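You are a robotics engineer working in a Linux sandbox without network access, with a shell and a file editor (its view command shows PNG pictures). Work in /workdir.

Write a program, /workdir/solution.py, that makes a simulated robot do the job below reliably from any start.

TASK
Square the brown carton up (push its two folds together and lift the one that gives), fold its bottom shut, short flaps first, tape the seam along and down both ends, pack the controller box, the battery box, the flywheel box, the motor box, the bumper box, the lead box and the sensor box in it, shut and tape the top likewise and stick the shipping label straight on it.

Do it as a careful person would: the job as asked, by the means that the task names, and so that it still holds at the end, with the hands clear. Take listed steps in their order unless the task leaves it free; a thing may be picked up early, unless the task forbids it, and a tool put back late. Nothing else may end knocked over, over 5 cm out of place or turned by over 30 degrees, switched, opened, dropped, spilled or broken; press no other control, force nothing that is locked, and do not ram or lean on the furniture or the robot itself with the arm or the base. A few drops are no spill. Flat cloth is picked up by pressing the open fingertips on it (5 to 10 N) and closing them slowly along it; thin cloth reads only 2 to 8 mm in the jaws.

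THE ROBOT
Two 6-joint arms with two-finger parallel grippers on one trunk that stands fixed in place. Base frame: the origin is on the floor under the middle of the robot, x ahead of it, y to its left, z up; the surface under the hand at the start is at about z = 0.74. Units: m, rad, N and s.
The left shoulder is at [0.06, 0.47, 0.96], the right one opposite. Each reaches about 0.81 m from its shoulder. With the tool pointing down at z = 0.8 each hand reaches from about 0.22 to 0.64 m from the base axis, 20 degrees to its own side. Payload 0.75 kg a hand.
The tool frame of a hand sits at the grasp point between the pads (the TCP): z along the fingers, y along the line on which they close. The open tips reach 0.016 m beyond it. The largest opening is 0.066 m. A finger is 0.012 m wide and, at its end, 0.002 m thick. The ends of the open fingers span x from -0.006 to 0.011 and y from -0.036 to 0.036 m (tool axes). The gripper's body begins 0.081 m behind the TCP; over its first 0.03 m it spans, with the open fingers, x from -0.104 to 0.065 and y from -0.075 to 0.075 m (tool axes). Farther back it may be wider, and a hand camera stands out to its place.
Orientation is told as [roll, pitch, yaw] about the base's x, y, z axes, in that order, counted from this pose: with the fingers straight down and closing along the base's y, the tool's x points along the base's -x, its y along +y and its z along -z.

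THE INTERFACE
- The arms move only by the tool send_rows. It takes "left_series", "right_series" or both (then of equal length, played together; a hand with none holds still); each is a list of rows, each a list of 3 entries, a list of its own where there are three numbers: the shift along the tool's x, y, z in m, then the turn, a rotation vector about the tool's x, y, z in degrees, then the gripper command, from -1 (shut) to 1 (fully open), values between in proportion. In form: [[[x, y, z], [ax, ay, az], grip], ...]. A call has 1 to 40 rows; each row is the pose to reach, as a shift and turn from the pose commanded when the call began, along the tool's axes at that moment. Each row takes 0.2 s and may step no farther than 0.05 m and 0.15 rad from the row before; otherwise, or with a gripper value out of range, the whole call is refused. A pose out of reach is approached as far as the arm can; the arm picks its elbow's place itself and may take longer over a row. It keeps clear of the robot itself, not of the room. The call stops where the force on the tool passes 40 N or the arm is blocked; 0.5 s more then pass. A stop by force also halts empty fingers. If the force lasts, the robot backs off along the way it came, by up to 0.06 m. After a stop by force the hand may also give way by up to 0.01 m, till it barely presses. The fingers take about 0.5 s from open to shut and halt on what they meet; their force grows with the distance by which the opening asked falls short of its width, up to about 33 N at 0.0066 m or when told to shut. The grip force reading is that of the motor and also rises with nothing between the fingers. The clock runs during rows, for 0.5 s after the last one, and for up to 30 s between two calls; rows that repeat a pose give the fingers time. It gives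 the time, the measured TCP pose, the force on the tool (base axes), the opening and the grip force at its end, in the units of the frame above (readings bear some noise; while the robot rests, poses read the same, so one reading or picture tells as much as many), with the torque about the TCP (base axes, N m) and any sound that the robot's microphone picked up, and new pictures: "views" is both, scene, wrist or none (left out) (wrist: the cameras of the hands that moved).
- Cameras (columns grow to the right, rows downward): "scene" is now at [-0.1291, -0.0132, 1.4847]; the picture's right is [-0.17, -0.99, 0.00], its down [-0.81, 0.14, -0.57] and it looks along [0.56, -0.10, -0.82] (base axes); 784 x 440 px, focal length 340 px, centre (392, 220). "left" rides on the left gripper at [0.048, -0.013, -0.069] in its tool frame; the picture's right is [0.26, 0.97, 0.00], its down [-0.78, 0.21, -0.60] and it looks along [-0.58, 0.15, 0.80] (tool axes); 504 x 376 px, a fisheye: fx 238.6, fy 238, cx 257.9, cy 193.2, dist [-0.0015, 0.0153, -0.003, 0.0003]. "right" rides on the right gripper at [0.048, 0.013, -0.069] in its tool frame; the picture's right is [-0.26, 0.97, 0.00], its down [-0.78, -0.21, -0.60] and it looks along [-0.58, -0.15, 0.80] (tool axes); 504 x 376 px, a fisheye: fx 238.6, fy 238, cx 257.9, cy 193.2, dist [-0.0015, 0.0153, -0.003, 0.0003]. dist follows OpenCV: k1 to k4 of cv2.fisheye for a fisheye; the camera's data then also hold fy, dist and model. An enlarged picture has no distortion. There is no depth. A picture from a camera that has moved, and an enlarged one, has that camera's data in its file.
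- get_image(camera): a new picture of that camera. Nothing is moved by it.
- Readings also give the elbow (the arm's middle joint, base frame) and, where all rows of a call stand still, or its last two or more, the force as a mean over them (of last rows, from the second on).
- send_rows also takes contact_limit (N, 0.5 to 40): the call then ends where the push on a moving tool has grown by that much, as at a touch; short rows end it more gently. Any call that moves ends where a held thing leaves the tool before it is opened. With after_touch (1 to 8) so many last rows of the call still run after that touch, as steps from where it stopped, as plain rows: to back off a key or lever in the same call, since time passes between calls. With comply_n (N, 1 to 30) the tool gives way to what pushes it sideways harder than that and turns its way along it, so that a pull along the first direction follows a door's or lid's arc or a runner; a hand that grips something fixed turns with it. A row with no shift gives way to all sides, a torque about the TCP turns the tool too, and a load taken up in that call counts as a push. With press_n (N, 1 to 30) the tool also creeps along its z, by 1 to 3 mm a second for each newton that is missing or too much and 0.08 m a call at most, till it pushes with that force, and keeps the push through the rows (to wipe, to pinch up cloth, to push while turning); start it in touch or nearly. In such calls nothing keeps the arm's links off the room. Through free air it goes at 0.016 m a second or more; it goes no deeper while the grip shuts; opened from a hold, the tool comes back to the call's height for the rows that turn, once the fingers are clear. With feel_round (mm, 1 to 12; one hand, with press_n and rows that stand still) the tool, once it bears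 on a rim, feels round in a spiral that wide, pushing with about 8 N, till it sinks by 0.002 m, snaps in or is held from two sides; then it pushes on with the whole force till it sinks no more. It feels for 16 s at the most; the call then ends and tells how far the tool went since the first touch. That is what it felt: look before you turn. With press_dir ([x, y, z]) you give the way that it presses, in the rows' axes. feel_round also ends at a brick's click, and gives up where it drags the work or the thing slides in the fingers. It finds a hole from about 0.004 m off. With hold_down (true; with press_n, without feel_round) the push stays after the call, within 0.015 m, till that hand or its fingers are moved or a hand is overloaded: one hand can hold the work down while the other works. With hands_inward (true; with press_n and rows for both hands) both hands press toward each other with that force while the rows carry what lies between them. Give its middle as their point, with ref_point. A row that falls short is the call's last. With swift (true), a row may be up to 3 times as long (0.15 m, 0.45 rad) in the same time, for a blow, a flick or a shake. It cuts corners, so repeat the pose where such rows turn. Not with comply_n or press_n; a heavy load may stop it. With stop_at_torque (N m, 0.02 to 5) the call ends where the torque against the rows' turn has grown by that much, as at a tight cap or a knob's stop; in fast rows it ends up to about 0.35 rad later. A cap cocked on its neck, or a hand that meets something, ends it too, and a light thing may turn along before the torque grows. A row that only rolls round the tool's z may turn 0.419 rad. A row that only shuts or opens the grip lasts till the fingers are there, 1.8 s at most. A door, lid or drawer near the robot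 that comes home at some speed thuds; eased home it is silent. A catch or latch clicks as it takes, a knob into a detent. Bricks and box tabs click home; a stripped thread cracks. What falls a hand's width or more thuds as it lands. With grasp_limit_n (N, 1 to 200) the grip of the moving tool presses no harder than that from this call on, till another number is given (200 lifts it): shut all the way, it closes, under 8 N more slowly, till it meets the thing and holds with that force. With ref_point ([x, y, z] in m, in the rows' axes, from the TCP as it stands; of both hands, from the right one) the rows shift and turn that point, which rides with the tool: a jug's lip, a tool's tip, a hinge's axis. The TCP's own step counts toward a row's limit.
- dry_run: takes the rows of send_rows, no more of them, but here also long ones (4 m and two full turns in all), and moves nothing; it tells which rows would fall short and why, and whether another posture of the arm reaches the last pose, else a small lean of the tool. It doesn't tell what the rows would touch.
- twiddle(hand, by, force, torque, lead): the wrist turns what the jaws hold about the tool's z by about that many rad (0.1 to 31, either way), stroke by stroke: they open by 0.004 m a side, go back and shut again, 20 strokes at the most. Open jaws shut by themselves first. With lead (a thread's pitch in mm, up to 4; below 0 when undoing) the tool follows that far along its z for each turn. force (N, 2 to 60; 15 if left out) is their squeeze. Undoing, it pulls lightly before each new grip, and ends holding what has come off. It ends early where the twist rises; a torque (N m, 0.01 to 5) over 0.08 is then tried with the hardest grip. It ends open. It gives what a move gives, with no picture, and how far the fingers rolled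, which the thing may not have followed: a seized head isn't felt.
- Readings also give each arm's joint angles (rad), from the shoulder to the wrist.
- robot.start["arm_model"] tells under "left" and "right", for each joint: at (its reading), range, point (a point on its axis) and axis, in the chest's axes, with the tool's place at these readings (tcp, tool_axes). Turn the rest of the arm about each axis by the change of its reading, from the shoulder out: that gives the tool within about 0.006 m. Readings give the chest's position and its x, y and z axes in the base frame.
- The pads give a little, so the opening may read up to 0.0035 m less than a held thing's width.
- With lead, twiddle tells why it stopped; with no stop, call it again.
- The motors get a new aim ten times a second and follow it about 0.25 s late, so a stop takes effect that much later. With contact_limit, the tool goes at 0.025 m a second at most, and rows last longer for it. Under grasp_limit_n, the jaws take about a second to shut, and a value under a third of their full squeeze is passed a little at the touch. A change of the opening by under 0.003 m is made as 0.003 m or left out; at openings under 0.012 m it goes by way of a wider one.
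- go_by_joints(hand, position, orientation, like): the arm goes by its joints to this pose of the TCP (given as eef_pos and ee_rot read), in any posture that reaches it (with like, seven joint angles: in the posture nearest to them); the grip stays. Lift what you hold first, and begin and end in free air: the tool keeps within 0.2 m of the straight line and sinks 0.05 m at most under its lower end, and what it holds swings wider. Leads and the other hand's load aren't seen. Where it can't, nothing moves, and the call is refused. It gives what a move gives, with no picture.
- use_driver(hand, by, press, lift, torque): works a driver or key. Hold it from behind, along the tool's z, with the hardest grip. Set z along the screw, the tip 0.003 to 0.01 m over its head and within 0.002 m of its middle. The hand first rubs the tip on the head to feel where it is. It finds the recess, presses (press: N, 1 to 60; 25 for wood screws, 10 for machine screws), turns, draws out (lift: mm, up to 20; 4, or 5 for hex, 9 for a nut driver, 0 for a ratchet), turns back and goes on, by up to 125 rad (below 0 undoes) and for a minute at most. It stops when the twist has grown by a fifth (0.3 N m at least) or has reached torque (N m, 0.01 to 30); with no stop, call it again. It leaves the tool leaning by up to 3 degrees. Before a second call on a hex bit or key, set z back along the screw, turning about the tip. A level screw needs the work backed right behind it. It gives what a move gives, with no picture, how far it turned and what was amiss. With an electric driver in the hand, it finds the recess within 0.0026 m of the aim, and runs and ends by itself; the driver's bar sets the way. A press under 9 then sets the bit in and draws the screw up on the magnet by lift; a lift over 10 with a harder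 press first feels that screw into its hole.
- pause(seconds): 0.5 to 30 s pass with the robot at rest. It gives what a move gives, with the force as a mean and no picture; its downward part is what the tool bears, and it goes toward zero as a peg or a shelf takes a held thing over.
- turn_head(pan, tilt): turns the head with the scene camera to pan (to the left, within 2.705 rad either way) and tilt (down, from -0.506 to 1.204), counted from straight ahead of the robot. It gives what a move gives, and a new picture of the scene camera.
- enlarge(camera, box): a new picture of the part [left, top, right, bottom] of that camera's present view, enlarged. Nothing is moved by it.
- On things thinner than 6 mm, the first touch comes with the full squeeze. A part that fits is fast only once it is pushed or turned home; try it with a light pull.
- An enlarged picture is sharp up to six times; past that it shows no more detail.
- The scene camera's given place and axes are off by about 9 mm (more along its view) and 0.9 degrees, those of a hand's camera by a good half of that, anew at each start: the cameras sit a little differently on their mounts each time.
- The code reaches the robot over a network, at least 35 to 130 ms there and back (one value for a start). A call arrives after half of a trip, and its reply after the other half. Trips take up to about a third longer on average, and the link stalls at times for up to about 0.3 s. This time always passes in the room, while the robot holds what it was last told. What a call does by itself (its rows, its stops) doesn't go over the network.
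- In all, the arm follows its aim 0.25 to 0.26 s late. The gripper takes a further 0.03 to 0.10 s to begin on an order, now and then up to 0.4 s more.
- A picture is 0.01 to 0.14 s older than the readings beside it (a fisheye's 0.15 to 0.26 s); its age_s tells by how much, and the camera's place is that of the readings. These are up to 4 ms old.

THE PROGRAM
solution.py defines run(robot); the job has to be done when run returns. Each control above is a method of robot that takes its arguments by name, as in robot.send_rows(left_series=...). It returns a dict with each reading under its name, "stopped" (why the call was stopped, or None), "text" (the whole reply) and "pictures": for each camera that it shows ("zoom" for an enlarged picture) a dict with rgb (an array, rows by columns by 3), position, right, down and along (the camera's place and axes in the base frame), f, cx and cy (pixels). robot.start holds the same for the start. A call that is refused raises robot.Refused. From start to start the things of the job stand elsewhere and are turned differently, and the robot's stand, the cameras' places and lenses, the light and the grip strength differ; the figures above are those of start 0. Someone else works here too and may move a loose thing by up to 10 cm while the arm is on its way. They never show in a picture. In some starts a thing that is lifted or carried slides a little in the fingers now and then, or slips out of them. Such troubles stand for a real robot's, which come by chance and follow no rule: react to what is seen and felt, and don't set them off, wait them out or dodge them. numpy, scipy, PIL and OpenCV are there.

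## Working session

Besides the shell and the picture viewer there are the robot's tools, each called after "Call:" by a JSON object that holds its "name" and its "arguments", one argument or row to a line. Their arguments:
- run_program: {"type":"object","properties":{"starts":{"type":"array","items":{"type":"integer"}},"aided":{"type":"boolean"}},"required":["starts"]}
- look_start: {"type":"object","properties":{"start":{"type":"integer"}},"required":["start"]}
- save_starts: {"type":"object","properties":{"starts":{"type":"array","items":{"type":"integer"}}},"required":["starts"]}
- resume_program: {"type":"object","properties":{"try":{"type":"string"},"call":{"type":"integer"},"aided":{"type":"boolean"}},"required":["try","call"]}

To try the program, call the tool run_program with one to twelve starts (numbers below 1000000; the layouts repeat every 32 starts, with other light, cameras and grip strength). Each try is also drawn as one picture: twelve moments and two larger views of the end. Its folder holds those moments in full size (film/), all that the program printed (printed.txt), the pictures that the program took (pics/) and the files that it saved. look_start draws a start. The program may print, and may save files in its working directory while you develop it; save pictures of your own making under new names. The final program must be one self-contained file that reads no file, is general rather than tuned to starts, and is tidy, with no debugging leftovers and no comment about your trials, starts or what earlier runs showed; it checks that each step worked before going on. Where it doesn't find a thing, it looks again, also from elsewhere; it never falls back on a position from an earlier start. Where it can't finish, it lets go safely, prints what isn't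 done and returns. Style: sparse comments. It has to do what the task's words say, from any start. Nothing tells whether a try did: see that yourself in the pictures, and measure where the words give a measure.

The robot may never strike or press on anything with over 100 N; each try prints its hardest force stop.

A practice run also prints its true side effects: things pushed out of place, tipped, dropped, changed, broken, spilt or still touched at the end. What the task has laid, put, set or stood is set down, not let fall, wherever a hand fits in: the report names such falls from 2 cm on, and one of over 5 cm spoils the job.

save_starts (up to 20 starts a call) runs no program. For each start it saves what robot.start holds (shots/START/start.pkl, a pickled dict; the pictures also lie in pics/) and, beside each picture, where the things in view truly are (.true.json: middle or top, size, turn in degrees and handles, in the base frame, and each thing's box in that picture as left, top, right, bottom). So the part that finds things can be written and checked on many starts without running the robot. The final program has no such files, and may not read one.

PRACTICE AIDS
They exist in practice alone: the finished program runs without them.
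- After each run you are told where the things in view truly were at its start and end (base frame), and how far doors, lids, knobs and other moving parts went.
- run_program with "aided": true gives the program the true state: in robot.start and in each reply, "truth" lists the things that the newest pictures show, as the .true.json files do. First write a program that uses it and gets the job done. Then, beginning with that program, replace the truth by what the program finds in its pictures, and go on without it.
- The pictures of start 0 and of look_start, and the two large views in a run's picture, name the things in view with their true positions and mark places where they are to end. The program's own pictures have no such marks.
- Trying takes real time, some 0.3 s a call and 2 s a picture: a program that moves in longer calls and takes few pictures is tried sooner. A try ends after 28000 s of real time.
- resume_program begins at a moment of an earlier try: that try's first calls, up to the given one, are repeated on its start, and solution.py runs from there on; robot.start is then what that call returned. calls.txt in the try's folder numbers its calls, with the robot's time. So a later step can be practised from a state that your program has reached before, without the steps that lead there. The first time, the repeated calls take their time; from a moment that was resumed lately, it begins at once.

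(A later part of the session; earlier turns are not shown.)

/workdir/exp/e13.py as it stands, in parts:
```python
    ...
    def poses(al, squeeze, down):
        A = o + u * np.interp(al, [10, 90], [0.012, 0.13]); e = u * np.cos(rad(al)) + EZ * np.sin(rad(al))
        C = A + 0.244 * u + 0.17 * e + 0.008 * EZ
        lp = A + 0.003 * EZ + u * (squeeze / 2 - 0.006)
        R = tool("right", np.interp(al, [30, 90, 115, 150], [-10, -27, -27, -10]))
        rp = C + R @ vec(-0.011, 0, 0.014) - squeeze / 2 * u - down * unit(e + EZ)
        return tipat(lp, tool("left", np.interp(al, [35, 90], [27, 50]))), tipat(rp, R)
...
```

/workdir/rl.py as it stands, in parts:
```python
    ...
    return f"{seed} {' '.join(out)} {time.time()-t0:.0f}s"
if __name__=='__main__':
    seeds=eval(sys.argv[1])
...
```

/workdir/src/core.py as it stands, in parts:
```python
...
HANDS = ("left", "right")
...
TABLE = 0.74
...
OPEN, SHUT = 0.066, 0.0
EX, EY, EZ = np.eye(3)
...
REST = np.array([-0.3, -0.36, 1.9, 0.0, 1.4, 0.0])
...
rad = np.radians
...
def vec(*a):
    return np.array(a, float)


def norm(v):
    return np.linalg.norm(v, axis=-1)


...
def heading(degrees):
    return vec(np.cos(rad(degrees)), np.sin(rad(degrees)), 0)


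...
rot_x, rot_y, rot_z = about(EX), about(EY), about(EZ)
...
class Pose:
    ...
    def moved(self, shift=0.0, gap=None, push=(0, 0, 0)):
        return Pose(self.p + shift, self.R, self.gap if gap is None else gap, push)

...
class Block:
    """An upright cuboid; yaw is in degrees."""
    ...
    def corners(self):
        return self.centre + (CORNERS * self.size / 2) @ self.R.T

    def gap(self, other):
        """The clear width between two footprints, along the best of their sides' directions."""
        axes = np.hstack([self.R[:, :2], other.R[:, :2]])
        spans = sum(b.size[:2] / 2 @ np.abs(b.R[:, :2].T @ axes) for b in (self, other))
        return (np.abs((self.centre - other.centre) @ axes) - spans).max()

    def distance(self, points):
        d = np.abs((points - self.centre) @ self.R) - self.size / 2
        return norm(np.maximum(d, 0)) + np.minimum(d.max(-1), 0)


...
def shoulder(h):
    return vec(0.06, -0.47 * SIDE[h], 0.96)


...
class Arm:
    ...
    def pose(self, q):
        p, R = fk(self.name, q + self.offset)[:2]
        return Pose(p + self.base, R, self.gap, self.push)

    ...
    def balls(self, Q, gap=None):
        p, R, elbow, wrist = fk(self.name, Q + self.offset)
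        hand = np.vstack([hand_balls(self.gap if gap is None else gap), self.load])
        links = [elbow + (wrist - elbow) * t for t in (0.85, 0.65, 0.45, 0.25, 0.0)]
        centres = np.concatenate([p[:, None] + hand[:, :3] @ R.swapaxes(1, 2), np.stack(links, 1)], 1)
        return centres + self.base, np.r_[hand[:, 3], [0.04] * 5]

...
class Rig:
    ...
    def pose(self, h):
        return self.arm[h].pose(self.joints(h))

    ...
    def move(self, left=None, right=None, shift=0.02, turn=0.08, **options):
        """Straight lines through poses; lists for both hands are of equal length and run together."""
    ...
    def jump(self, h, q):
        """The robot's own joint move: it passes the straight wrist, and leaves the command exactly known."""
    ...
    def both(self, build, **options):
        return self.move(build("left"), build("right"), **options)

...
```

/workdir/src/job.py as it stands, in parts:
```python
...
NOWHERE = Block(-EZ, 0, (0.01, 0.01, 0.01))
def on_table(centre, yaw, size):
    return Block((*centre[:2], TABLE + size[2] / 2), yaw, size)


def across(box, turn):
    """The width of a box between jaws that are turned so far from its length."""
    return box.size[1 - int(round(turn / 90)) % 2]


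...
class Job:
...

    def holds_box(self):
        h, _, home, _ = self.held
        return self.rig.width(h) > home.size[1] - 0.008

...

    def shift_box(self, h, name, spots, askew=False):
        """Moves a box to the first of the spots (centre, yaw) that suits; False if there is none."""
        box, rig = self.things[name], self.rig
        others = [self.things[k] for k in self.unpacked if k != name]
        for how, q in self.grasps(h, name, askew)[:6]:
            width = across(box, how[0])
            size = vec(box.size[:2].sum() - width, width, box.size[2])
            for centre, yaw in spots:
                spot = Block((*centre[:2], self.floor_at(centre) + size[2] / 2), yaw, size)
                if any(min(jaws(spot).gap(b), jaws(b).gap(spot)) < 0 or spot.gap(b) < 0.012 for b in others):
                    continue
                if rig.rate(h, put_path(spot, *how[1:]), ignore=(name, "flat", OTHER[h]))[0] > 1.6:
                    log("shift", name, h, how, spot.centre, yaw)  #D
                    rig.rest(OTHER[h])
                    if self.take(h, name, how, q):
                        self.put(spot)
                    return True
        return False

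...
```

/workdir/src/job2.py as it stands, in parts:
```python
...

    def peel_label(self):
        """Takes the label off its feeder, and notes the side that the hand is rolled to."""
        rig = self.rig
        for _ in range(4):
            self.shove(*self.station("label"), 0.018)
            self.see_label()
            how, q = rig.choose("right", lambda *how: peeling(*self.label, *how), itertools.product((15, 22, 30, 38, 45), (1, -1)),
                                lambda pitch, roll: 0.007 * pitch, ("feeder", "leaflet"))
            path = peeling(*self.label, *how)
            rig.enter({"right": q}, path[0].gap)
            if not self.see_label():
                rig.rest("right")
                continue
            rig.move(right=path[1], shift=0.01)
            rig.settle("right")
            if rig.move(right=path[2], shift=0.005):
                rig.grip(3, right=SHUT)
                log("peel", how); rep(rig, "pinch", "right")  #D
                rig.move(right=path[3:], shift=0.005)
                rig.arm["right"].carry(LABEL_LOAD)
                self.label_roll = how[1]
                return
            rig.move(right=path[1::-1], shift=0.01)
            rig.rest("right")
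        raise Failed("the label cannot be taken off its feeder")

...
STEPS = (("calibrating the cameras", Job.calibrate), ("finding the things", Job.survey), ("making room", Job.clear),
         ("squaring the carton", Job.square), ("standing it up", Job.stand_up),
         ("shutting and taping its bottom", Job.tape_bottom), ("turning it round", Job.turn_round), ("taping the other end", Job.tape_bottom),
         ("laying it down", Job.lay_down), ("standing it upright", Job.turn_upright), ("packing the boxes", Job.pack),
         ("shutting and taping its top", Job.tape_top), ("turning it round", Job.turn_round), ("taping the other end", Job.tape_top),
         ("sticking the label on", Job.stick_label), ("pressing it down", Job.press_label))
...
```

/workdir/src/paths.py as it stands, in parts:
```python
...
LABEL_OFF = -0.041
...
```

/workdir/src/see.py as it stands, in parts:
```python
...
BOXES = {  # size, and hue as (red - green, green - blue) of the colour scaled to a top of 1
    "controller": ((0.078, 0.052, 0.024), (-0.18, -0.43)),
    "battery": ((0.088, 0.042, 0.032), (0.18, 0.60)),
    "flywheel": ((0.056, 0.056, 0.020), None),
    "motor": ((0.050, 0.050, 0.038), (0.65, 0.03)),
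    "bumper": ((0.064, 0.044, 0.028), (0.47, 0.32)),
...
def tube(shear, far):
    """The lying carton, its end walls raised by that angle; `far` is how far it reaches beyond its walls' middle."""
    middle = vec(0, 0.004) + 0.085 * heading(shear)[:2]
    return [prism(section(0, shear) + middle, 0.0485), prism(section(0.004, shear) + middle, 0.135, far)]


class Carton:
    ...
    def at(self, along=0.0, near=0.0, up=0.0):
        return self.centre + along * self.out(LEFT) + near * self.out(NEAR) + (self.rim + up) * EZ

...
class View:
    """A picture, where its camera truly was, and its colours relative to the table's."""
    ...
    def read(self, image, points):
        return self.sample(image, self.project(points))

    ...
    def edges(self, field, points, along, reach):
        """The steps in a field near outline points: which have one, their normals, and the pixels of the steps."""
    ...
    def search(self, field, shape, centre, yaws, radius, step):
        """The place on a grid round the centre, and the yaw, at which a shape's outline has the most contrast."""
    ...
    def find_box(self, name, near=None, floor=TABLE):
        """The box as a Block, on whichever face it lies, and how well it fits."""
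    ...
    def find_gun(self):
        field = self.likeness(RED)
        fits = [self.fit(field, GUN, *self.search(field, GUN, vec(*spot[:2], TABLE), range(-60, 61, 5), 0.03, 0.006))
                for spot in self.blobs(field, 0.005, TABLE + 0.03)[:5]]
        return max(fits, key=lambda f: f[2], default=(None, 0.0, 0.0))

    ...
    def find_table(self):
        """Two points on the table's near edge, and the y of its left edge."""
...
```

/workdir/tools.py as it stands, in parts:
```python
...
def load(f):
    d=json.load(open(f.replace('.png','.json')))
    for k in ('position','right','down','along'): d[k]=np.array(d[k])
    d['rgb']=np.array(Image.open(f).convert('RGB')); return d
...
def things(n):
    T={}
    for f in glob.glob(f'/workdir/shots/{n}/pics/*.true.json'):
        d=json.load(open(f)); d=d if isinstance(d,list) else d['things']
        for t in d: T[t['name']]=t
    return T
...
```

```bash
cd /workdir && sed -n 240,352p src/job2.py; sed -n 491,670p src/job2.py; sed -n 740,777p src/job2.py
```

```text
    def crease_short_flaps(self, most):
        """Bends the empty carton's short flaps far inward, so that they spring back to level. The hands barely fit
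        between the long flaps: one that comes down on an edge tries again a little to the side."""
        rig, aside = self.rig, dict.fromkeys(HANDS, 0.0)

        def path(h, carton, steep):
            return ([short_flap(h, carton, 0, steep, off=0.045)] + [short_flap(h, carton, a, steep) for a in np.linspace(0, most, 16)])

        def bend(first, last, shift=0.008):
            angles, near = np.linspace(first, last, 2 + abs(last - first) // 10), self.carton.out(NEAR)
            return rig.both(lambda h: [short_flap(h, self.carton, a, *plans[h]).moved(aside[h] * near) for a in angles], shift=shift)

        def caught():
            return [h for h in HANDS if rig.lag(h)[2] < -0.02 or rig.last["stopped"]]

        plans = self.approach(path, [(-5,), (0,), (5,)], lambda steep: 0.01 * abs(steep))
        rig.both(lambda h: short_flap(h, self.carton, 0, *plans[h], off=0.045))
        rig.settle(*HANDS)
        bend(0, 120)
        for shift in (0.01, -0.01, 0.019, -0.019):
            if held_up := caught():
                rep(rig, "bending")  #D
                bend(100, 60)
                aside.update(dict.fromkeys(held_up, shift))
                bend(60, 120)
        creased = not caught() and bend(120, most) and not caught()
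        if creased:
            rig.pause(14)
        rep(rig, "creased"); tr(rig, "bottom flap")  #D
        bend(most - 10 if creased else 100, 82, 0.012)
        rig.both(lambda h: short_flap(h, self.carton, 45, *plans[h], reach=0.08, off=0.07), shift=0.012)
        self.place(Carton(self.carton.centre, self.carton.axis, ON_FLAPS, (87 if creased else 45, 0) * 2))
        rig.rest(*HANDS)
        return creased

    def turn_flaps(self, plans, first, last):
        """Folds long flaps, with each soft arm led ahead by as much as it trails; False if one jams."""
        rig, carton = self.rig, self.carton
        for angle in np.linspace(first, last, 1 + int(round((last - first) / 9))):
            inward = {h: long_flap(h, carton, angle, *how, off=-1).p - long_flap(h, carton, angle, *how, off=0).p for h, how in plans.items()}
            lead = {h: max(rig.lag(h) @ inward[h], 0) for h in plans}
            log(f"  flap {angle:.0f} lead", {h: round(k * 1000) for h, k in lead.items()}, truth_of(rig, "front top flap" if carton.rim == UPRIGHT else "front bottom flap"), truth_of(rig, "back top flap" if carton.rim == UPRIGHT else "back bottom flap"))  #D
            if max(lead.values()) > 0.044 or not rig.move(**{h: long_flap(h, carton, angle, *plans[h], off=-lead[h]) for h in plans}, shift=0.006):
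                return False
            if angle > 70 and "right" in plans:
                carton.angles = (87, 50, 87, 50)
        return True

    def turn_one_by_one(self, plans, first):
        """The left hand bears on the far flap once that is down, or the near one would push the carton away."""
        far, near = ({h: plans[h]} for h in HANDS)
        return (self.turn_flaps(far, first, 90) and self.rig.bear("left", long_flap("left", self.carton, 90, *plans["left"]), 13)
                and self.turn_flaps(near, 0, 90))

    def let_go(self):
        """Takes both hands off the flaps, up and outward."""
        rig = self.rig
        rig.both(lambda h: [rig.pose(h).moved(k * (0.5 * EZ - rig.pose(h).R[:, 2])) for k in (0.005, 0.07)], shift=0.01)
        rig.rest(*HANDS)
        return False

    def unhand(self):
        """Takes the left hand off the shut flaps."""
        if self.holding:
            self.holding = False
            self.rig.withdraw("left")
            self.rig.rest("left")

    def fold_long_flaps(self):
        """Shuts both long flaps and leaves the left hand on them; False if they jam."""
        rig = self.rig

        def path(h, carton, *how):
            return ([long_flap(h, carton, 0, *how, off=0.045)] + [long_flap(h, carton, a, *how, off=-0.02) for a in range(0, 91, 15)]
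                    + [straddling(carton, 0.01)] * (h == "left"))

        plans = self.approach(path, list(itertools.product((0, 15, 30, 45, 60), (41, 49))), lambda skew, lean: 0.004 * skew)
        rig.both(lambda h: long_flap(h, self.carton, 0, *plans[h], off=0.02))
        rig.settle(*HANDS)
        folded = self.turn_one_by_one(plans, 0) if self.carton.rim == UPRIGHT else self.turn_flaps(plans, 0, 90)
        return self.hold_shut(plans) if folded else self.let_go()

    def hold_shut(self, plans):
        """The left hand takes over both long flaps, and the right one leaves."""
        rig = self.rig
        rep(rig, "long"); tr(rig, "flap")  #D
        rig.pause(6)
        rig.move(left=[long_flap("left", self.carton, 90, *plans["left"], off=0.005), straddling(self.carton, 0.01)], shift=0.008)
        rig.bear("left", straddling(self.carton), 12)
        heights = [rig.pose(h).tip[2] - self.carton.at()[2] for h in HANDS]
        rig.move(right=[long_flap("right", self.carton, 90, *plans["right"], off=k) for k in (0.012, 0.09)])
        self.place(Carton(self.carton.centre, self.carton.axis, self.carton.rim, CLOSED))
        rig.rest("right")
        rep(rig, "hold", "left")  #D
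        log("heights", np.round(heights, 3))  #D
        was = self.carton
        self.see_carton()
        stayed = norm(self.carton.centre - was.centre) < 0.04 and abs(self.carton.axis - was.axis) < 14
        return stayed and max(*heights, rig.pose("left").tip[2] - was.at()[2]) < 0.019 or self.let_go()

    def close_bottom(self):
        for most in (154, 160, 165):
            if self.see_flaps() < 30:
                self.drag(*self.station("stand"), 0.05)
                if not self.crease_short_flaps(most):
                    continue
                self.drag(*self.taping_station())
            self.bring_to_tape()
            if self.fold_long_flaps():
                return
        raise Failed("the bottom flaps will not shut")

    # -------------------------------------------------------------- tape
    def put_gun(self):
        """Lays the gun back where it was taken from; if it has slipped out or lies askew, takes it up again."""
        rig = self.rig
        for _ in range(5):
            if not self.holds_gun():
                self.recover_gun()
                self.take_gun()
            (raised,), q = rig.choose("right", lambda raised: gun_path(*self.gun_home, raised)[::-1], [(0,), (10,), (20,), (30,)],
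                                      lambda raised: 0.002 * raised, ("table", "left", "feeder", "leaflet"))
            start, above, near, grasp, _ = gun_path(*self.gun_home, raised)
            rig.travel("right", q, pace=0.7)
            rig.move(right=near.moved(gap=SHUT), shift=0.012)
            rig.settle("right")
            if self.holds_gun():
                rig.move(right=grasp.moved(0.001 * EZ, SHUT), shift=0.004)
                rig.arm["right"].carry()
                rig.grip(2, right=SHUT)
                rig.grip(3, right=grasp.gap)
                rig.move(right=[above, start], shift=0.012)
                rig.rest("right")
                centre, yaw = self.gun_home
                if self.look_for_gun(centre, yaw) and norm(self.gun[0] - centre) < 0.022 and abs(self.gun[1] - yaw) < 15:
                    self.gun_out = False
                    return
        raise Failed("the tape gun cannot be laid back")

    def roll(self, along, up, tilt, inward=0.0, down=0.0):
        """Moves the roller; True if tape is heard to come off. The gun's twist in the jaws shows in their opening."""
        rig = self.rig
        self.gun_width = min(self.gun_width, rig.width("right"))
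        twist = 0 if down else np.sign(along) * min(4000 * (rig.width("right") - self.gun_width), 15)
        pose = rolling(self.carton, along, up, tilt, inward, down, twist)
        aside = self.droop - 0.001 * abs(twist) * (inward > 0)
        moved = rig.move(right=pose.moved(aside * self.carton.out(NEAR), push=pose.push), shift=0.005, turn=0.03)
        rep_roller(self, twist, inward)  #D
        if not (moved and self.holds_gun()):
            raise Failed("the tape gun has caught or slipped")
        return "rip" in rig.heard

    def roll_strip(self, force):
        """Leans on the right end till the tape takes, and lays it up that wall and along the seam; False if none comes off."""
        rig = self.rig
        rated = [(*self.rate_stroke(self.carton, slant), slant) for slant in (16, 22, 28, 36, 44)]
        score, q, slant = max(rated, key=lambda r: r[0] - 0.008 * r[2])
        if not score:
            return False
        log("slant", slant)  #D
        before, wall, edge, seam, away = tape_stroke(self.carton, slant)
        rig.travel("right", q, pace=0.7)
        if not self.holds_gun():
            return False
        for self.droop, most in ((0.004, 5), (0.016, 5), (-0.008, 5), (0.004, 8), (0.016, 8), (0.028, 8)):
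            self.roll(*before[-1])
            rig.settle("right", within=0.003, tries=2)
            push = next((push for push in np.arange(0, most, 1.5) if self.roll(*wall[0], push)), None)
            if push is not None:
                for more, place in zip((2.5, 3, 3.5, 3.5, 3.5), wall[1:]):
                    self.roll(*place, push + more)
                for place in edge:
                    self.roll(*place)
                rig.settle("right", within=0.003, tries=2)
                for place in seam:
                    self.roll(*place, down=force)
                for place in away:
                    self.roll(*place)
                return True
        for place in before[::-1]:
            self.roll(*place)
        return False

    def see_seam(self):
        """Which twelfths of the seam have tape on them, from its right end on; tape shows that the flaps are shut."""
        if self.see_flaps() < 50:
            return np.zeros(12, bool)
        carton = self.carton
        view = self.eyes.scene(Block(carton.at(), 0, (0.4, 0.4, 0.16)).corners())
        seam = view.stripe(np.array([carton.at(along) for along in np.linspace(-0.108, 0.108, 12)]), carton.out(LEFT), carton.out(NEAR))
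        log("seam", seam.round(2))  #D
        top = cuboid(np.linspace(-0.07, 0.07, 11), (-0.055, -0.035, -0.016, 0.016, 0.035), (0,))
        seam = (seam > 0.15) & (seam < 0.9) & view.all_card(np.array([carton.at(*point) for point in top]))
        if seam.sum() > 2:
            self.place(Carton(carton.centre, carton.axis, carton.rim, CLOSED))
        return seam

    def taped(self, depth):
        """Whether tape is to be seen down the right end and along the seam to its middle."""
        if not self.see_seam()[:6].all():
            return False
        carton = self.carton
        points = np.array([carton.at(-0.124, 0, -down) for down in (0.008, 0.026, depth)])
        end = self.eyes.peer("right", points[1], carton.out(LEFT) - 0.8 * EZ).stripe(points, EZ, carton.out(NEAR))
        self.rig.rest("right")
        log("taped", end.round(2))  #D
        return end.min() > 0.085

    def hold_taped(self):
        """Puts the left hand back on flaps that tape keeps shut."""
        rig = self.rig
        for _ in range(4):
            self.bring_to_tape()
            path = [straddling(self.carton, 0.06), straddling(self.carton, 0.01)]
            rig.enter({"left": rig.choose("left", lambda: path, [()], ignore=("carton",))[1]}, OPEN)
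            if self.see_carton():
                rig.move(left=path[1], shift=0.01)
                return
            rig.rest("left")
        raise Failed("the carton does not stay in its place")

    def tape_half(self, shut):
        """Shuts the flaps, holds them, and tapes the right end and half the seam; once more if the strip is faulty."""
        rig = self.rig
        if self.gun_out:
            self.put_gun()
        for force, depth in ((6, 0.044), (8, 0.044), (6, 0.03), (9, 0.03), (7, 0.03), (7, 0.03)):
            if not self.holding:
                self.hold_taped() if self.see_seam().sum() > 2 else shut()
                self.holding = True
            if self.can_tape(self.carton.centre, self.carton.axis):
                self.take_gun()
                try:
                    untouched = self.holding and rig.bear("left", straddling(self.carton), 23) and not self.roll_strip(force)
                except Failed:
                    log("  roll_tape", traceback.format_exc()[-60:])  #D
                    untouched = False
                    rig.move(right=rig.aim("right").moved(0.03 * EZ + 0.02 * unit(rig.aim("right").p - self.carton.at())), shift=0.01)
                self.put_gun()
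                if untouched and self.see_carton():
                    continue
            self.unhand()
            if self.taped(depth):
                return
        raise Failed("the tape does not cover the seam and the end")

    def tape_bottom(self):
        self.tape_half(self.close_bottom)

    def tape_top(self):
        self.tape_half(self.close_top)

    def turn_round(self):
        """The gun cannot press on the left end hard enough, so the ends change places for a second, overlapping strip."""
        at, axis = self.taping_station()
        self.shove(at, axis - 180)

    # -------------------------------------------------------------- packing

    def lay_down(self):
        """Lays the carton on its side, with its open top toward the robot."""
        rig, (at, axis) = self.rig, self.station("turn")
        for _ in range(4):
            self.keep_clear()
            self.shove(*self.station("tape"), 0.03)
            plans = self.approach(lambda h, carton, *how: sum(laying_down(h, carton, at, axis, *how), []),
                                  list(itertools.product((50, 56), (-90, 90), (-45, -35, -25, -15))), lambda lean, twist, first: -0.01 * lean, OPEN)
            paths = {h: laying_down(h, self.carton, at, axis, *plans[h]) for h in HANDS}
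            rig.both(lambda h: paths[h][0])
            rig.settle(*HANDS)
            rig.both(lambda h: paths[h][1], shift=0.005)
            rep(rig, "squeezed"); log(norm(rig.pose("left").tip - rig.pose("right").tip))  #D
            rig.both(lambda h: paths[h][2], shift=0.004, turn=0.04)
            rig.pause(2)
            for i in range(len(paths["left"][3])):
                moved = rig.both(lambda h: paths[h][3][i], shift=0.005)
                if not moved or i > 1 and rig.lag("left")[2] + rig.lag("right")[2] < -0.006:
                    break
            rep(rig, f"laid {i}")  #D
            tips = [rig.pose(h).tip for h in HANDS]
            laid = norm(tips[0] - tips[1]) > 0.195 and max(tips[0][2], tips[1][2]) < TABLE + 0.195
            rig.both(lambda h: [rig.pose(h).moved(push=k * rig.aim(h).push) for k in (1, 0.6, 0.3)] + paths[h][4], shift=0.005)
            self.tube, self.far = (vec(*at[:2], TABLE), axis - 180, 90), 0.056
            self.things["flat"] = on_table(at, axis, (0.248, 0.273, 0.178))
            standing = self.things.pop("carton")
            rig.rest(*HANDS)
            self.things["carton"] = standing
            if not self.stands(False if laid else None):
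                return
        raise Failed("the carton cannot be laid on its side")

    def turn_upright(self):
        self.stand_up(UPRIGHT)
    def fold_top(self):
        """With the boxes under them the short flaps cannot be creased flat, so the right hand wedges both down."""
        rig = self.rig

        def first(h, carton, lean):
            return pinning(carton, lean) if h == "left" else wedging(carton)

        def path(h, carton, lean, *how):
            return (first(h, carton, lean) + changing_flaps(h, carton, *how) + [long_flap(h, carton, a, *how, off=-0.02) for a in range(0, 91, 15)]
                    + [straddling(carton, 0.01)] * (h == "left"))

        plans = self.approach(path, list(itertools.product((44, 38, 33), (15, 30, 45, 60), (41, 49))),
                              lambda lean, skew, _: 0.004 * skew - 0.008 * (lean - 44))
        short, plans = {h: first(h, self.carton, plans[h][0]) for h in HANDS}, {h: plans[h][1:] for h in HANDS}
        rig.both(lambda h: short[h][0])
        rig.settle(*HANDS)
        wedged = rig.both(lambda h: short[h][1:-2], shift=0.008) and rig.move(right=short["right"][-2:], shift=0.004)
        if not wedged or rig.lag("right")[2] < -0.016:
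            return self.let_go()
        rep(rig, "wedge"); snap(self, self.carton.at(), 0.2, "top flap")  #D
        rig.move(left=changing_flaps("left", self.carton, *plans["left"]), shift=0.012)
        if not self.turn_flaps({"left": plans["left"]}, 0, 56):
            return self.let_go()
        rep(rig, "far"); snap(self, self.carton.at(), 0.2, "top flap")  #D
        rig.move(right=changing_flaps("right", self.carton, *plans["right"]), shift=0.012)
        return self.hold_shut(plans) if self.turn_one_by_one(plans, 63) else self.let_go()

    def close_top(self):
        for _ in range(4):
            if self.see_flaps() < 30:
                self.drag(*self.taping_station())
            self.bring_to_tape()
            if self.fold_long_flaps() if min(self.carton.angles[::2]) > 80 else self.fold_top():
                return
        raise Failed("the top flaps will not shut")

    # -------------------------------------------------------------- label
```

```bash
cd /workdir && sed -n '/^class Rig/,/def clearance/p' src/core.py | grep -v '#D$'; sed -n '/def route/,/def rate/p' src/core.py| grep -v '#D$'; sed -n '/def enter/,$p' src/core.py | grep -v '#D$'
```

```text
class Rig:
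    """Moves the arms in calibrated coordinates, round the things that it knows of."""

    def __init__(self, robot):
        self.robot = robot
        self.last = robot.start
        self.arm = {h: Arm(h, self.joints(h), robot.start["pictures"][h]) for h in HANDS}
        self.things = {"deck": Block((-0.31, 0, 0.42), 0, (1, 1.6, 0.835)), "mast": Block((-0.17, 0, 1.2), 0, (0.16, 0.2, 0.8))}
        self.heard = []
        self.random = np.random.default_rng(0)

    def joints(self, h):
        return np.array(self.last[h + "_joint angles"], float)[[0, 1, 3, 4, 5, 6]]

    def pose(self, h):
        return self.arm[h].pose(self.joints(h))

    def aim(self, h):
        return self.arm[h].pose(self.arm[h].want)

    def lag(self, h):
        return self.aim(h).tip - self.pose(h).tip

    def width(self, h):
        return self.last[h + "_grip_width"]

    def force(self, h):
        return np.array(self.last[h + "_force"], float)

    def pause(self, seconds):
        self.last = self.robot.pause(seconds=seconds)

    def play(self, tracks, **options):
        """Sends each hand's list of (joint angles, opening, push) as rows; False if the robot stopped short."""
        rows, self.heard = {h: [] for h in tracks}, []
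        before = {h: self.arm[h].sent for h in tracks}
        for step in zip(*tracks.values()):
            after = {h: self.arm[h].command(q, push) for h, (q, _, push) in zip(tracks, step)}
            n = max(self.rows_needed(h, before[h], after[h], 0.045, 0.135, 1) for h in tracks)
            for h, (_, gap, _) in zip(tracks, step):
                rows[h] += [(q, gap) for q in np.linspace(before[h], after[h], n + 1)[1:]]
            before = after
        for i in range(0, len(rows[next(iter(rows))]), 40):
            series = {}
            for h in tracks:
                arm, part = self.arm[h], rows[h][i:i + 40]
                p0, R0 = fk(h, arm.sent)[:2]
                p, R = fk(h, np.array([q for q, _ in part]))[:2]
                series[h + "_series"] = [[a.tolist(), b.tolist(), float(np.clip(2 * gap / OPEN - 1, -1, 1))] for a, b, (_, gap)
                                         in zip((p - p0) @ R0, np.degrees(logm(R0.T @ R)), part)]
                arm.sent, arm.gap = part[-1]
            self.last = self.robot.send_rows(**series, **options)
            self.heard += re.findall(r"\w+", self.last["text"])
            astray = any(np.abs(self.joints(h) - self.arm[h].sent).max() > 0.7 for h in tracks)
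            if self.last["stopped"] or astray or "out of reach" in self.last["text"]:
                for h in HANDS if self.last["stopped"] else tracks:
                    self.arm[h].lose(self.joints(h))
                return False
        return True

    @staticmethod
    def rows_needed(h, qa, qb, shift, turn, samples=12):
        p, R = fk(h, np.linspace(qa, qb, samples + 1))[:2]
        angles = np.arccos(np.clip((np.einsum("nij,nij->n", R[1:], R[:-1]) - 1) / 2, -1, 1))
        return max(1, int(np.ceil(samples * max(norm(np.diff(p, axis=0)).max() / shift, angles.max() / turn))))

    def move(self, left=None, right=None, shift=0.02, turn=0.08, **options):
        """Straight lines through poses; lists for both hands are of equal length and run together."""
        paths = {h: w if isinstance(w, list) else [w] for h, w in zip(HANDS, (left, right)) if w is not None}
        dense = {h: [self.aim(h)] for h in paths}
        for leg in zip(*paths.values()):
            n = max(steps_between(dense[h][-1], to, shift, turn) for h, to in zip(paths, leg))
            for h, to in zip(paths, leg):
                dense[h] += between(dense[h][-1], to, n)
        tracks = {}
        for h, path in dense.items():
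            Q = self.arm[h].track(path[1:], self.arm[h].want)
            if margin(Q).min() < -0.02:
                raise Failed(f"the {h} hand cannot reach {np.round(path[-1].p, 3)}")
            tracks[h] = [(q, a.gap, a.push) for q, a in zip(Q, path[1:])]
        return self.play(tracks, **options)

    def grip(self, rows=1, **gaps):
        return self.play({h: [(self.arm[h].want, gap, self.arm[h].push)] * rows for h, gap in gaps.items()})

    def settle(self, *hands, within=0.0015, tries=3):
        """In free air: trims the commands until the readings are where they should be."""
        for _ in range(tries):
            off = [h for h in hands if norm(self.lag(h)) > within or norm(logm(self.pose(h).R.T @ self.aim(h).R)) > 0.015]
            if not off:
                return
            for h in off:
                arm = self.arm[h]
                error = arm.want - self.joints(h)
                back = (error * arm.way < 0) & (np.abs(error) > 0.002)
                arm.trim = np.clip(arm.trim + np.where(back, 0.0, error), -0.05, 0.05)
                arm.way = np.where(back, arm.way + np.sign(error) * 1.2, arm.way)
            self.grip(**{h: self.arm[h].gap for h in off})

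    def bear(self, h, pose, reading):
        """Presses down at a pose, harder and harder, till the force reads that much."""
        for push in np.arange(4, reading + 1, 2.5):
            if not self.move(**{h: pose.moved(push=-push * EZ)}, shift=0.004):
                return False
            if norm(self.force(h)) > reading:
                break
        return True

    def lower(self, h, pose, heights):
        """Goes down through these heights over a pose, till what the hand holds is borne."""
        for up in heights:
            if not self.move(**{h: pose.moved(up * EZ, SHUT)}, shift=0.004) or self.lag(h)[2] < -0.0045 - 0.5 * max(up, 0):
                break

    def clearance(self, h, Q, ignore=(), gap=None):
    def route(self, h, goal):
        start = self.arm[h].want
        ends = self.clearance(h, np.array([start, goal])) - 0.003

        def free(a, b):
            Q = np.linspace(a, b, int(np.abs((b - a) * vec(25, 25, 20, 8, 10, 6)).max()) + 3)
            need = np.minimum(ends[0] + 0.02 * norm(Q - start), ends[1] + 0.02 * norm(Q - goal))
            return (self.clearance(h, Q) > np.minimum(need, 0.02)).all()

        if free(start, goal):
            return [goal]
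        out, back = [], []
        for spread in (0.15, 0.3, 0.5, 0.8):
            mix = np.clip(self.random.uniform(-0.3, 1.3, (80, 1)), 0, 1)
            vias = start + (goal - start) * mix + self.random.normal(0, spread, (80, 6)) - spread * np.eye(6)[1]
            vias = vias[(margin(vias) > 0.1) & (self.clearance(h, vias) > 0.03)]
            for via in sorted(vias, key=lambda q: norm(q - start) + norm(q - goal))[:30]:
                reached, leads = free(start, via), free(via, goal)
                if reached and leads:
                    return [via, goal]
                out, back = out + [via] * int(reached), back + [via] * int(leads)
            for a, b in sorted(itertools.product(out, back), key=lambda ab: norm(ab[0] - ab[1]))[:20]:
                if free(a, b):
                    return [a, b, goal]
        raise Failed(f"no free way for the {h} arm")

    def jump(self, h, q):
        """The robot's own joint move: it passes the straight wrist, and leaves the command exactly known."""
        arm = self.arm[h]
        sent = arm.command(q, np.zeros(3))
        p, R = fk(h, sent)[:2]
        try:
            self.last = self.robot.go_by_joints(hand=h, position=p.tolist(), like=np.insert(sent, 2, 0).tolist(),
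                                                orientation=Rotation.from_matrix(R @ DOWN).as_euler("xyz").tolist())
        except self.robot.Refused:
            arm.lose(self.joints(h))
            return False
        if self.last["stopped"] or np.abs(self.joints(h) - sent).max() > 0.3:
            arm.lose(self.joints(h))
            return False
        arm.sent, arm.anchored = sent, True
        return True

    def swing(self, h, goal, pace):
        arm = self.arm[h]
        start = arm.want
        if start[4] * goal[4] < 0 or min(abs(start[4]), abs(goal[4])) < 0.2:
            n = self.rows_needed(h, start, goal, 0.25, 1.5)
            if all(self.jump(h, q) for q in np.linspace(start, goal, n + 1)[1:]):
                return True
            if self.last["stopped"]:
                return False
            start, pace = arm.want, 0.5
        n = self.rows_needed(h, start, goal, 0.034 * pace, 0.1 * pace) + 2
        ease = [t - np.sin(2 * np.pi * t) / (4 * np.pi) for t in np.arange(1, n + 1) / n]
        return self.play({h: [(start + (goal - start) * t, arm.gap, np.zeros(3)) for t in ease]})

    def travel(self, h, goal, pace=1.0):
        """Through free air to these joint angles."""
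        arm = self.arm[h]
        for _ in range(4):
            arm.trim = np.zeros(6)
            if np.abs(goal - arm.want).max() < 1e-3 or all(self.swing(h, q, pace) for q in self.route(h, goal)):
                if not arm.anchored:
                    self.jump(h, goal)
                return
        raise Failed(f"the {h} arm is held up on its way")

    def rate(self, h, path, ignore=(), wrists=(0, 1)):
    def enter(self, goals, gap):
        self.grip(**{h: gap for h in goals})
        for h in sorted(goals, key=lambda h: -self.clearance(h, goals[h][None])[0]):
            self.travel(h, goals[h])

    def withdraw(self, *hands, by=0.06):
        """Lets go of any push, and draws the hands back along their fingers and a little up."""
        paths = {h: [self.aim(h).moved(k * (0.3 * EZ - self.aim(h).R[:, 2])) for k in (0.0, by)] for h in hands}
        self.move(**paths, shift=0.012)

    def rest(self, *hands):
        for h in hands:
            self.travel(h, REST)
```

```bash
cd /workdir && cat > lay2.py <<'E'
exec(open('off.py').read())
out=pickle.load(open('lay.pkl','rb'))
for n in range(32):
    if n in out: continue
    d=(glob.glob(f'runs/121_start{n}')+glob.glob(f'runs/122_start{n}'))[0]
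    fs=sorted(glob.glob(d+'/pics/*.png'),key=lambda f:int(f.split('/')[-1].split('_')[0]))
    last=max(i for i,f in enumerate(fs[:30]) if 'right' in f and i<26)
    fs=[f for f in fs[last:last+8] if 'zoom' in f or 'scene' in f]
    V=[View(load(f)) for f in fs]; T=things(n)
    full=[v for v,f in zip(V,fs) if 'scene' in f] or [View(pickle.load(open(f'shots/{n}/start.pkl','rb'))['pictures']['scene'])]
    ends,side=full[0].find_table()
    gun=max((v.find_gun() for v in V),key=lambda r:r[2])
    t=T['brown carton inside']; u=heading(t['yaw']); flat=(vec(*t['top'][:2],TABLE)+.085*u+.045*np.cross(EZ,u),t['yaw'])
    t=T['shipping label']; label=vec(*t['centre'][:2],TABLE),t['yaw']
    boxes={}
    for k in BOXES:
        if k+' box' in T: t=T[k+' box']; boxes[k]=(vec(*t['centre']),t['yaw'],vec(*t['size']))
        else: b,s=max((v.find_box(k,None,TABLE) for v in V),key=lambda r:r[1]); boxes[k]=(b.centre,b.yaw,b.size)
    best=out[n]=dict(edges=(ends[:,0].max(),side),flat=flat,gun=gun[:2],label=label,boxes=boxes); f=lambda p:'%.3f %.3f %4.0f'%(p[0][0],p[0][1],p[1])
    print(n,'edge %.2f %.2f'%tuple(best['edges']),'| flat',f(best['flat']),'| gun',f(best['gun']),round(gun[2],2),'| label',f(best['label']))
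pickle.dump(out,open('lay.pkl','wb'))
B=np.array([[b[0][0],b[0][1],b[0][0]-L['edges'][0],b[0][1]-L['edges'][1]] for L in out.values() for b in L['boxes'].values()]); print(B.min(0).round(2),B.max(0).round(2))
E
python3 lay2.py 2>&1 | tail -14; sed -n '/^class Arm/,/^class Rig/p' src/core.py | grep -A14 "def command\|def lose\|def carry" | grep -v '^--' | head -48; grep -n -A12 "^BOXES" src/see.py | head -12
```

```text
16 edge 0.23 0.59 | flat 0.435 -0.058  -87 | gun 0.335 -0.385   -1 0.8 | label 0.667 -0.217  -88
17 edge 0.24 0.50 | flat 0.417 -0.140  -90 | gun 0.340 -0.479    8 0.82 | label 0.667 -0.340  -90
18 edge 0.24 0.65 | flat 0.424 -0.041  -94 | gun 0.358 -0.340   -8 0.76 | label 0.709 -0.206 -105
19 edge 0.23 0.51 | flat 0.393 -0.155  -86 | gun 0.411 -0.528   29 0.77 | label 0.738 -0.342 -100
20 edge 0.24 0.55 | flat 0.494 -0.114  -92 | gun 0.346 -0.440   -3 0.7 | label 0.741 -0.242  -88
21 edge 0.23 0.45 | flat 0.404 -0.218  -84 | gun 0.353 -0.468   -4 0.53 | label 0.712 -0.375 -118
22 edge 0.24 0.50 | flat 0.438 -0.180  -80 | gun 0.354 -0.507  -11 0.64 | label 0.728 -0.330  -61
23 edge 0.24 0.45 | flat 0.417 -0.190  -90 | gun 0.346 -0.534    8 0.8 | label 0.667 -0.390  -90
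24 edge 0.25 0.54 | flat 0.436 -0.058 -112 | gun 0.383 -0.441   -5 0.7 | label 0.721 -0.313  -89
25 edge 0.30 0.55 | flat 0.467 -0.090  -90 | gun 0.410 -0.449    7 0.68 | label 0.717 -0.290  -90
27 edge 0.24 0.44 | flat 0.375 -0.167  -77 | gun 0.317 -0.493    6 0.8 | label 0.666 -0.418  -70
[ 0.26 -0.2   0.03 -0.74] [ 0.7   0.51  0.44 -0.13]
    def carry(self, balls=(), weight=0.0, balance=(0, 0, 0), point=(0, 0, TIP)):
        """What the hand holds, and the point that pushes, in the tool frame."""
        self.load, self.weight = np.reshape(balls, (-1, 4)), weight
        self.balance, self.point = np.array(balance, float), np.array(point, float)

    def lose(self, q):
        self.want, self.sent, self.eased = q.copy(), q.copy(), q.copy()
        self.way, self.trim, self.push = np.zeros(6), np.zeros(6), np.zeros(3)
        self.anchored = False

    def pose(self, q):
        p, R = fk(self.name, q + self.offset)[:2]
        return Pose(p + self.base, R, self.gap, self.push)

    def postures(self, path):
        return ik(self.name, np.array([a.p for a in path]) - self.base, np.array([a.R for a in path])) - self.offset

    def track(self, path, q):
        """Joint angles along the poses, going on from q."""
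        out = []
    def command(self, q, push):
        self.want, self.push = q.copy(), push
        _, R, elbow, wrist = fk(self.name, q)
        lift = self.weight * EZ
        wrench = np.r_[push + lift, np.cross(R @ self.point, push) + np.cross(R @ self.balance, lift)]
        if wrench.any():
            q = q + COMPLIANCE * (wrench @ jacobian(self.name, q))
        self.way = np.clip(self.way + (q - self.eased) / 0.004, -1, 1)
        self.eased = q
        reach = (np.array([elbow, wrist, wrist + 0.08 * R[:, 2]]) - shoulder(self.name)) @ rot_z(SIDE[self.name] * q[0])[:, 0]
        torque = 9.81 * reach @ vec(0.93, 0.45, 0.8)
        friction = vec(0.0035, 0.004 + 0.002 * abs(torque), 0.009, 0.007, 0.0045, 0.005)
        sag = vec(0, 0.0033 * torque, 0.004, 0, 0.001, 0)
        return np.clip(q + friction * self.way - sag + self.trim, LIMITS[:, 0] + 0.004, LIMITS[:, 1] - 0.004)

5:BOXES = {  # size, and hue as (red - green, green - blue) of the colour scaled to a top of 1
6-    "controller": ((0.078, 0.052, 0.024), (-0.18, -0.43)),
7-    "battery": ((0.088, 0.042, 0.032), (0.18, 0.60)),
8-    "flywheel": ((0.056, 0.056, 0.020), None),
9-    "motor": ((0.050, 0.050, 0.038), (0.65, 0.03)),
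10-    "bumper": ((0.064, 0.044, 0.028), (0.47, 0.32)),
11-    "lead": ((0.070, 0.040, 0.026), (-0.47, 0.33)),
12-    "sensor": ((0.052, 0.038, 0.022), (0.24, -0.42)),
13-}
14-ARM_ERRORS = np.repeat((0.015, 0.05, 0.005, 0.004, 0.008), 3)  # arm joints, wrist joints, base, camera place and turn
15-CARD, RED, TAPE = (0.19, 0.215), (0.62, 0.04), (0.29, 0.31)
16-
```

```bash
cd /workdir && cat > mc.py <<'E'
# whole job on a kinematic stand-in with perfect sight: finds layouts that the planning cannot handle
import os; os.environ['OMP_NUM_THREADS']=os.environ['OPENBLAS_NUM_THREADS']='1'
import sys,pickle,types,time,traceback
src=''.join(l for f in 'core see paths job job2'.split() for l in open(f'/workdir/src/{f}.py') if not l.rstrip().endswith('#D'))
exec(compile(src,'sol','exec')); open('/tmp/sol_mc.py','w').write(src)
LAY=pickle.load(open('/workdir/lay.pkl','rb')); START=pickle.load(open('/workdir/shots/0/start.pkl','rb'))
def tools_of(gun,label):
    c,y=gun; return [on_table(c,y,(0.13,0.024,0.046)),on_table(c+rot_z(rad(y))@vec(.155,.013,0),y,(.175,.115,.06)),on_table(label[0]+.013*heading(label[1]+90),label[1],(.135,.155,.085))]
def layout(seed):
    r=np.random.default_rng(seed); L=LAY[seed%32]; J=lambda p,d,a:(vec(*p[0][:2],TABLE)+r.uniform(-d,d,3)*(1,1,0),p[1]+r.uniform(-a,a))
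    if seed<64:
        b=r.uniform(-.008,.008,3)*(1,1,0)*(seed>31); M=lambda p:(vec(*p[0][:2],TABLE)+b,p[1])
        return dict(edges=L['edges'],flat=M(L['flat']),gun=M(L['gun']),label=M(L['label']),boxes={k:Block(v[0]+b,*v[1:]) for k,v in L['boxes'].items()})
    same=[k for k in LAY.values() if abs(k['edges'][1]-L['edges'][1])<.075 and abs(k['edges'][0]-L['edges'][0])<.04]
    def pick(key):
        K=same[r.integers(len(same))]; c,y=K[key]; return c+(L['edges'][1]-K['edges'][1])*EY,y
    while True:
        flat,gun,label=J(pick('flat'),.015,8),J(pick('gun'),.015,8),J(pick('label'),.012,10)
        F=on_table(*flat,(.41,.273,.012)); T=tools_of(gun,label)
        if min(F.gap(t) for t in T)<.015 or T[1].gap(T[2])<.012 or not -.43<label[0][1]<-.18 or not .65<label[0][0]<.75 or gun[0][1]>-.305 or F.corners()[:,0].min()<L['edges'][0]-.04 or gun[0][0]<L['edges'][0]+.08: continue
        slots=[v[0] for v in L['boxes'].values()]; boxes={}
        for k,i in zip(BOXES,r.permutation(7)):
            for t in range(200):
                b=on_table(slots[i]+r.uniform(-1,1,3)*(.015+t*.0004),r.uniform(-180,180),BOXES[k][0]); c=b.corners()
                if min(b.gap(o) for o in [F,*T])>.012 and all(b.gap(o)>.03 for o in boxes.values()) and c[:,0].min()>L['edges'][0]+.005 and c[:,1].max()<L['edges'][1]-.03 and b.centre[0]<.69 and min(norm((b.centre-shoulder(h))[:2]) for h in HANDS)<.72: boxes[k]=b; break
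        if len(boxes)==7: return dict(edges=L['edges'],flat=flat,gun=gun,label=label,boxes=boxes)
def callers(n=7):
    f=sys._getframe(2); out={}
    while f and n: out.setdefault(f.f_code.co_name,f); f=f.f_back; n-=1
    return out
class FRig(Rig):
    def joints(s,h): return s.arm[h].want if hasattr(s,'arm') else REST.copy()
    def width(s,h):
        j=s.job; c=callers()
        if 'holds_gun' in c or 'take_gun' in c or 'roll' in c: return .024 if s.arm[h].gap<.01 else s.arm[h].gap
        if 'holds' in c: l=c['holds'].f_locals; return across(l['box'],l['how'][0])
        if 'holds_box' in c: return j.held[2].size[1]
        return max(.003,s.arm[h].gap)
    def force(s,h): return vec(30,0,0)
    def pause(s,t): pass
    def play(s,tracks,**k):
        for h,t in tracks.items(): a=s.arm[h]; a.want,a.gap,a.push=t[-1][0].copy(),t[-1][1],t[-1][2]; a.anchored=True
        s.heard=['rip']; s.job.watch(tracks); return True
    def swing(s,h,goal,pace): a=s.arm[h]; a.want=goal.copy(); a.anchored=True; a.push=np.zeros(3); return True
    def lower(s,h,pose,heights): s.move(**{h:pose.moved(gap=SHUT)})
class FView:
    def __init__(s,j): s.j=j
    def find_card(s,shape,states,c,y): return (s.j.tube[2] if isinstance(shape,functools.partial) else s.j.carton.angles),c,y,1.0
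    def find_gun(s): return (*s.j.L['gun'],1.0)
    def find_label(s,near=None): return (*s.j.L['label'],1.0)
    def find_flat(s): return (*s.j.flat,1.0)
    def has_swung(s,*a): return False
    def find_box(s,name,*a): return s.j.real[name],1.0
    def find_table(s): return np.array([[s.j.L['edges'][0],0]]),s.j.L['edges'][1]
_raking=raking
class FJob(Job):
    def __init__(s,L):
        global Rig
        R,Rig=Rig,FRig; super().__init__(types.SimpleNamespace(start=START)); Rig=R
        s.rig.job=s; s.L=L; s.real=dict(L['boxes']); s.flat=L['flat']; s.strips=0; s.notes=[]; s.near={}
        s.rig.last=dict(START,stopped=None); s.step=''
        s.eyes=types.SimpleNamespace(scene=lambda *a:FView(s),hand=lambda h:FView(s),peer=lambda *a:FView(s))
        s.things["leaflet"]=Block((0.92,0,0.9),0,(0.4,0.7,0.4))
    def watch(s,tracks):
        c=callers(9)
        for h,t in tracks.items():
            Q=np.array([k[0] for k in t])[::3]; C,r=s.rig.arm[h].balls(Q,max(k[1] for k in t))
            for k,b in s.things.items():
                if k in ('handle','roll') and any('gun' in n for n in c) or k=='feeder' and 'peel_label' in c or k in BOXES and set(c)&{'take','put','stow','rake','release'}: continue
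                if k in BOXES or k in('handle','roll','feeder'):
                    d=(b.distance(C)-r).min()
                    if d<-.004: key=s.step+':'+k; s.near[key]=min(s.near.get(key,0),round(d*1000))
    def calibrate(s): pass
    def survey(s):
        if s.tube: s.flat=s.tube[0]+.085*heading(s.tube[1]),s.tube[1]
        super().survey()
    def touch_table(s,poses): s.rig.both(lambda h:poses[h].moved(.006*EZ))
    def release(s,spot,down): s.real[s.held[1]]=spot; super().release(spot,down)
    def take(s,h,name,how,q): s.notes+=[name[:3]+h[0]]*(s.step!='pack' or 'shift_box' in callers()); return super().take(h,name,how,q)
    def seek_box(s,name):
        c=callers()
        if 'rake' in c: b=s.real[name]; s.real[name]=Block(b.centre+.9*c['rake'].f_locals['shift'],b.yaw,b.size); s.notes.append('rake-'+name[:3])
        super().seek_box(name)
    def see_seam(s): return np.full(12,s.strips%2==1)
    def taped(s,depth):
        s.strips+=s.rolled; ok,s.rolled=s.rolled,0; return bool(ok)
    rolled=0
    def roll_strip(s,f): ok=super().roll_strip(f); s.rolled=int(ok); return ok
    def sight_label(s,p): return s.carton.at(0,LABEL_OFF),s.carton.axis,1.0
def trial(seed,until=None):
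    j=FJob(layout(seed)); t0=time.time(); res='ok'
    for i,(_,step) in enumerate(STEPS):
        j.step=step.__name__
        if j.step==until: break
        try: getattr(j,j.step)()
        except Exception as e:
            tb=traceback.extract_tb(e.__traceback__); res=f'FAIL {i} '+'>'.join(f.name for f in tb[1:])+' '+repr(e)[:70]; break
    return j,f'{seed} {res} t{time.time()-t0:.0f} {" ".join(j.notes)} {j.near or ""}'
def draw(j,extra=()):
    im=np.full((300,620,3),255,np.uint8)
    def poly(b,c,th=1): P=b.corners()[[0,2,6,4]]; cv2.polylines(im,[np.int32(np.c_[(.7-P[:,1])*450,(.85-P[:,0])*450])],True,c,th)
    for b in j.L['boxes'].values(): poly(b,(200,200,200))
    for k,b in j.things.items():
        if k not in('deck','mast') and b is not NOWHERE: poly(b,(0,0,255) if k in BOXES else (0,0,0),2); cv2.putText(im,k[:3],tuple(np.int32([(.7-b.centre[1])*450-12,(.85-b.centre[0])*450+4])),0,.4,(0,90,0))
    for b in extra: poly(b,(200,150,80))
    poly(Block((j.edges[0]+.3,j.edges[1]-.64,0),0,(.6,1.28,0)),(0,150,0)); return im
if __name__=='__main__':
    import multiprocessing as mp
    seeds=eval(sys.argv[1]); until=sys.argv[2] if len(sys.argv)>2 else None
    def f(s): return trial(s,until)[1]
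    with mp.Pool(2) as p:
        for r in p.imap(f,seeds): print(r,flush=True)
E
time python3 mc.py '[0,28,29,31]'
```

```text
0 FAIL 1 survey>survey>see_boxes>rest>travel>jump AttributeError("'types.SimpleNamespace' object has no attribute 'Refus t0  
28 FAIL 1 survey>survey>see_boxes>rest>travel>jump AttributeError("'types.SimpleNamespace' object has no attribute 'Refus t0  
29 FAIL 1 survey>survey>see_boxes>rest>travel>jump AttributeError("'types.SimpleNamespace' object has no attribute 'Refus t0  
31 FAIL 1 survey>survey>see_boxes>rest>travel>jump AttributeError("'types.SimpleNamespace' object has no attribute 'Refus t0  
real	0m0.549s
user	0m0.436s
sys	0m0.073s
```

```bash
cd /workdir && python3 - <<'E'
s=open('mc.py').read()
s=s.replace("    def lower(s,h,pose,heights)","    def jump(s,h,q): return s.swing(h,q,1)\n    def lower(s,h,pose,heights)")
open('mc.py','w').write(s)
E
time python3 mc.py '[0,28,29,31]'
```

```text
0 ok t9 motl flyr flyl lear leal senl 
28 FAIL 14 stick_label>peel_label>choose Failed('the right hand finds no posture for its work') t10 flyl batl lear leal conl conl batl 
29 ok t6 lear leal 
31 FAIL 3 square>agree Failed('the two hands find no posture for their work') t2 conl motl 
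real	0m15.277s
user	0m26.477s
sys	0m0.126s
```

```bash
cd /workdir && cat > st.py <<'E'
import sys,re,collections,ast
F=collections.defaultdict(list); N=collections.defaultdict(list); n=0
for l in open(sys.argv[1]):
    n+=1; s=l.split()[0]; m=re.search(r'FAIL (.*) t\d+ ',l)
    if m: F[m.group(1)[:100]].append(s)
    m=re.search(r'\{.*\}',l)
    if m:
        for k,v in ast.literal_eval(m.group(0)).items(): a,b=k.split(':'); N[a+':'+(b if b in('handle','roll','feeder') else 'box')].append(f'{s}({v})')
print(n,'layouts',sum(map(len,F.values())),'fail')
for k,v in sorted(F.items()): print(len(v),k,' '.join(v[:14]))
for k,v in sorted(N.items()): print('  near',len(v),k,' '.join(v[:8]))
E
time python3 mc.py 'range(0,128)' > /tmp/mc1.txt; python3 st.py /tmp/mc1.txt
```

```text
128 layouts 12 fail
8 14 stick_label>peel_label>choose Failed('the right hand finds no posture for its work') 28 60 73 77 81 94 96 102
1 2 clear>slide_flat>agree Failed('the two hands find no posture for their work') 83
2 3 square>agree Failed('the two hands find no posture for their work') 31 63
1 3 square>slide_flat>agree Failed('the two hands find no posture for their work') 66
  near 2 tape_bottom:feeder 5(-4) 37(-4)
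  near 2 tape_top:feeder 5(-4) 37(-4)
real	9m25.845s
user	17m30.366s
sys	0m2.835s
```

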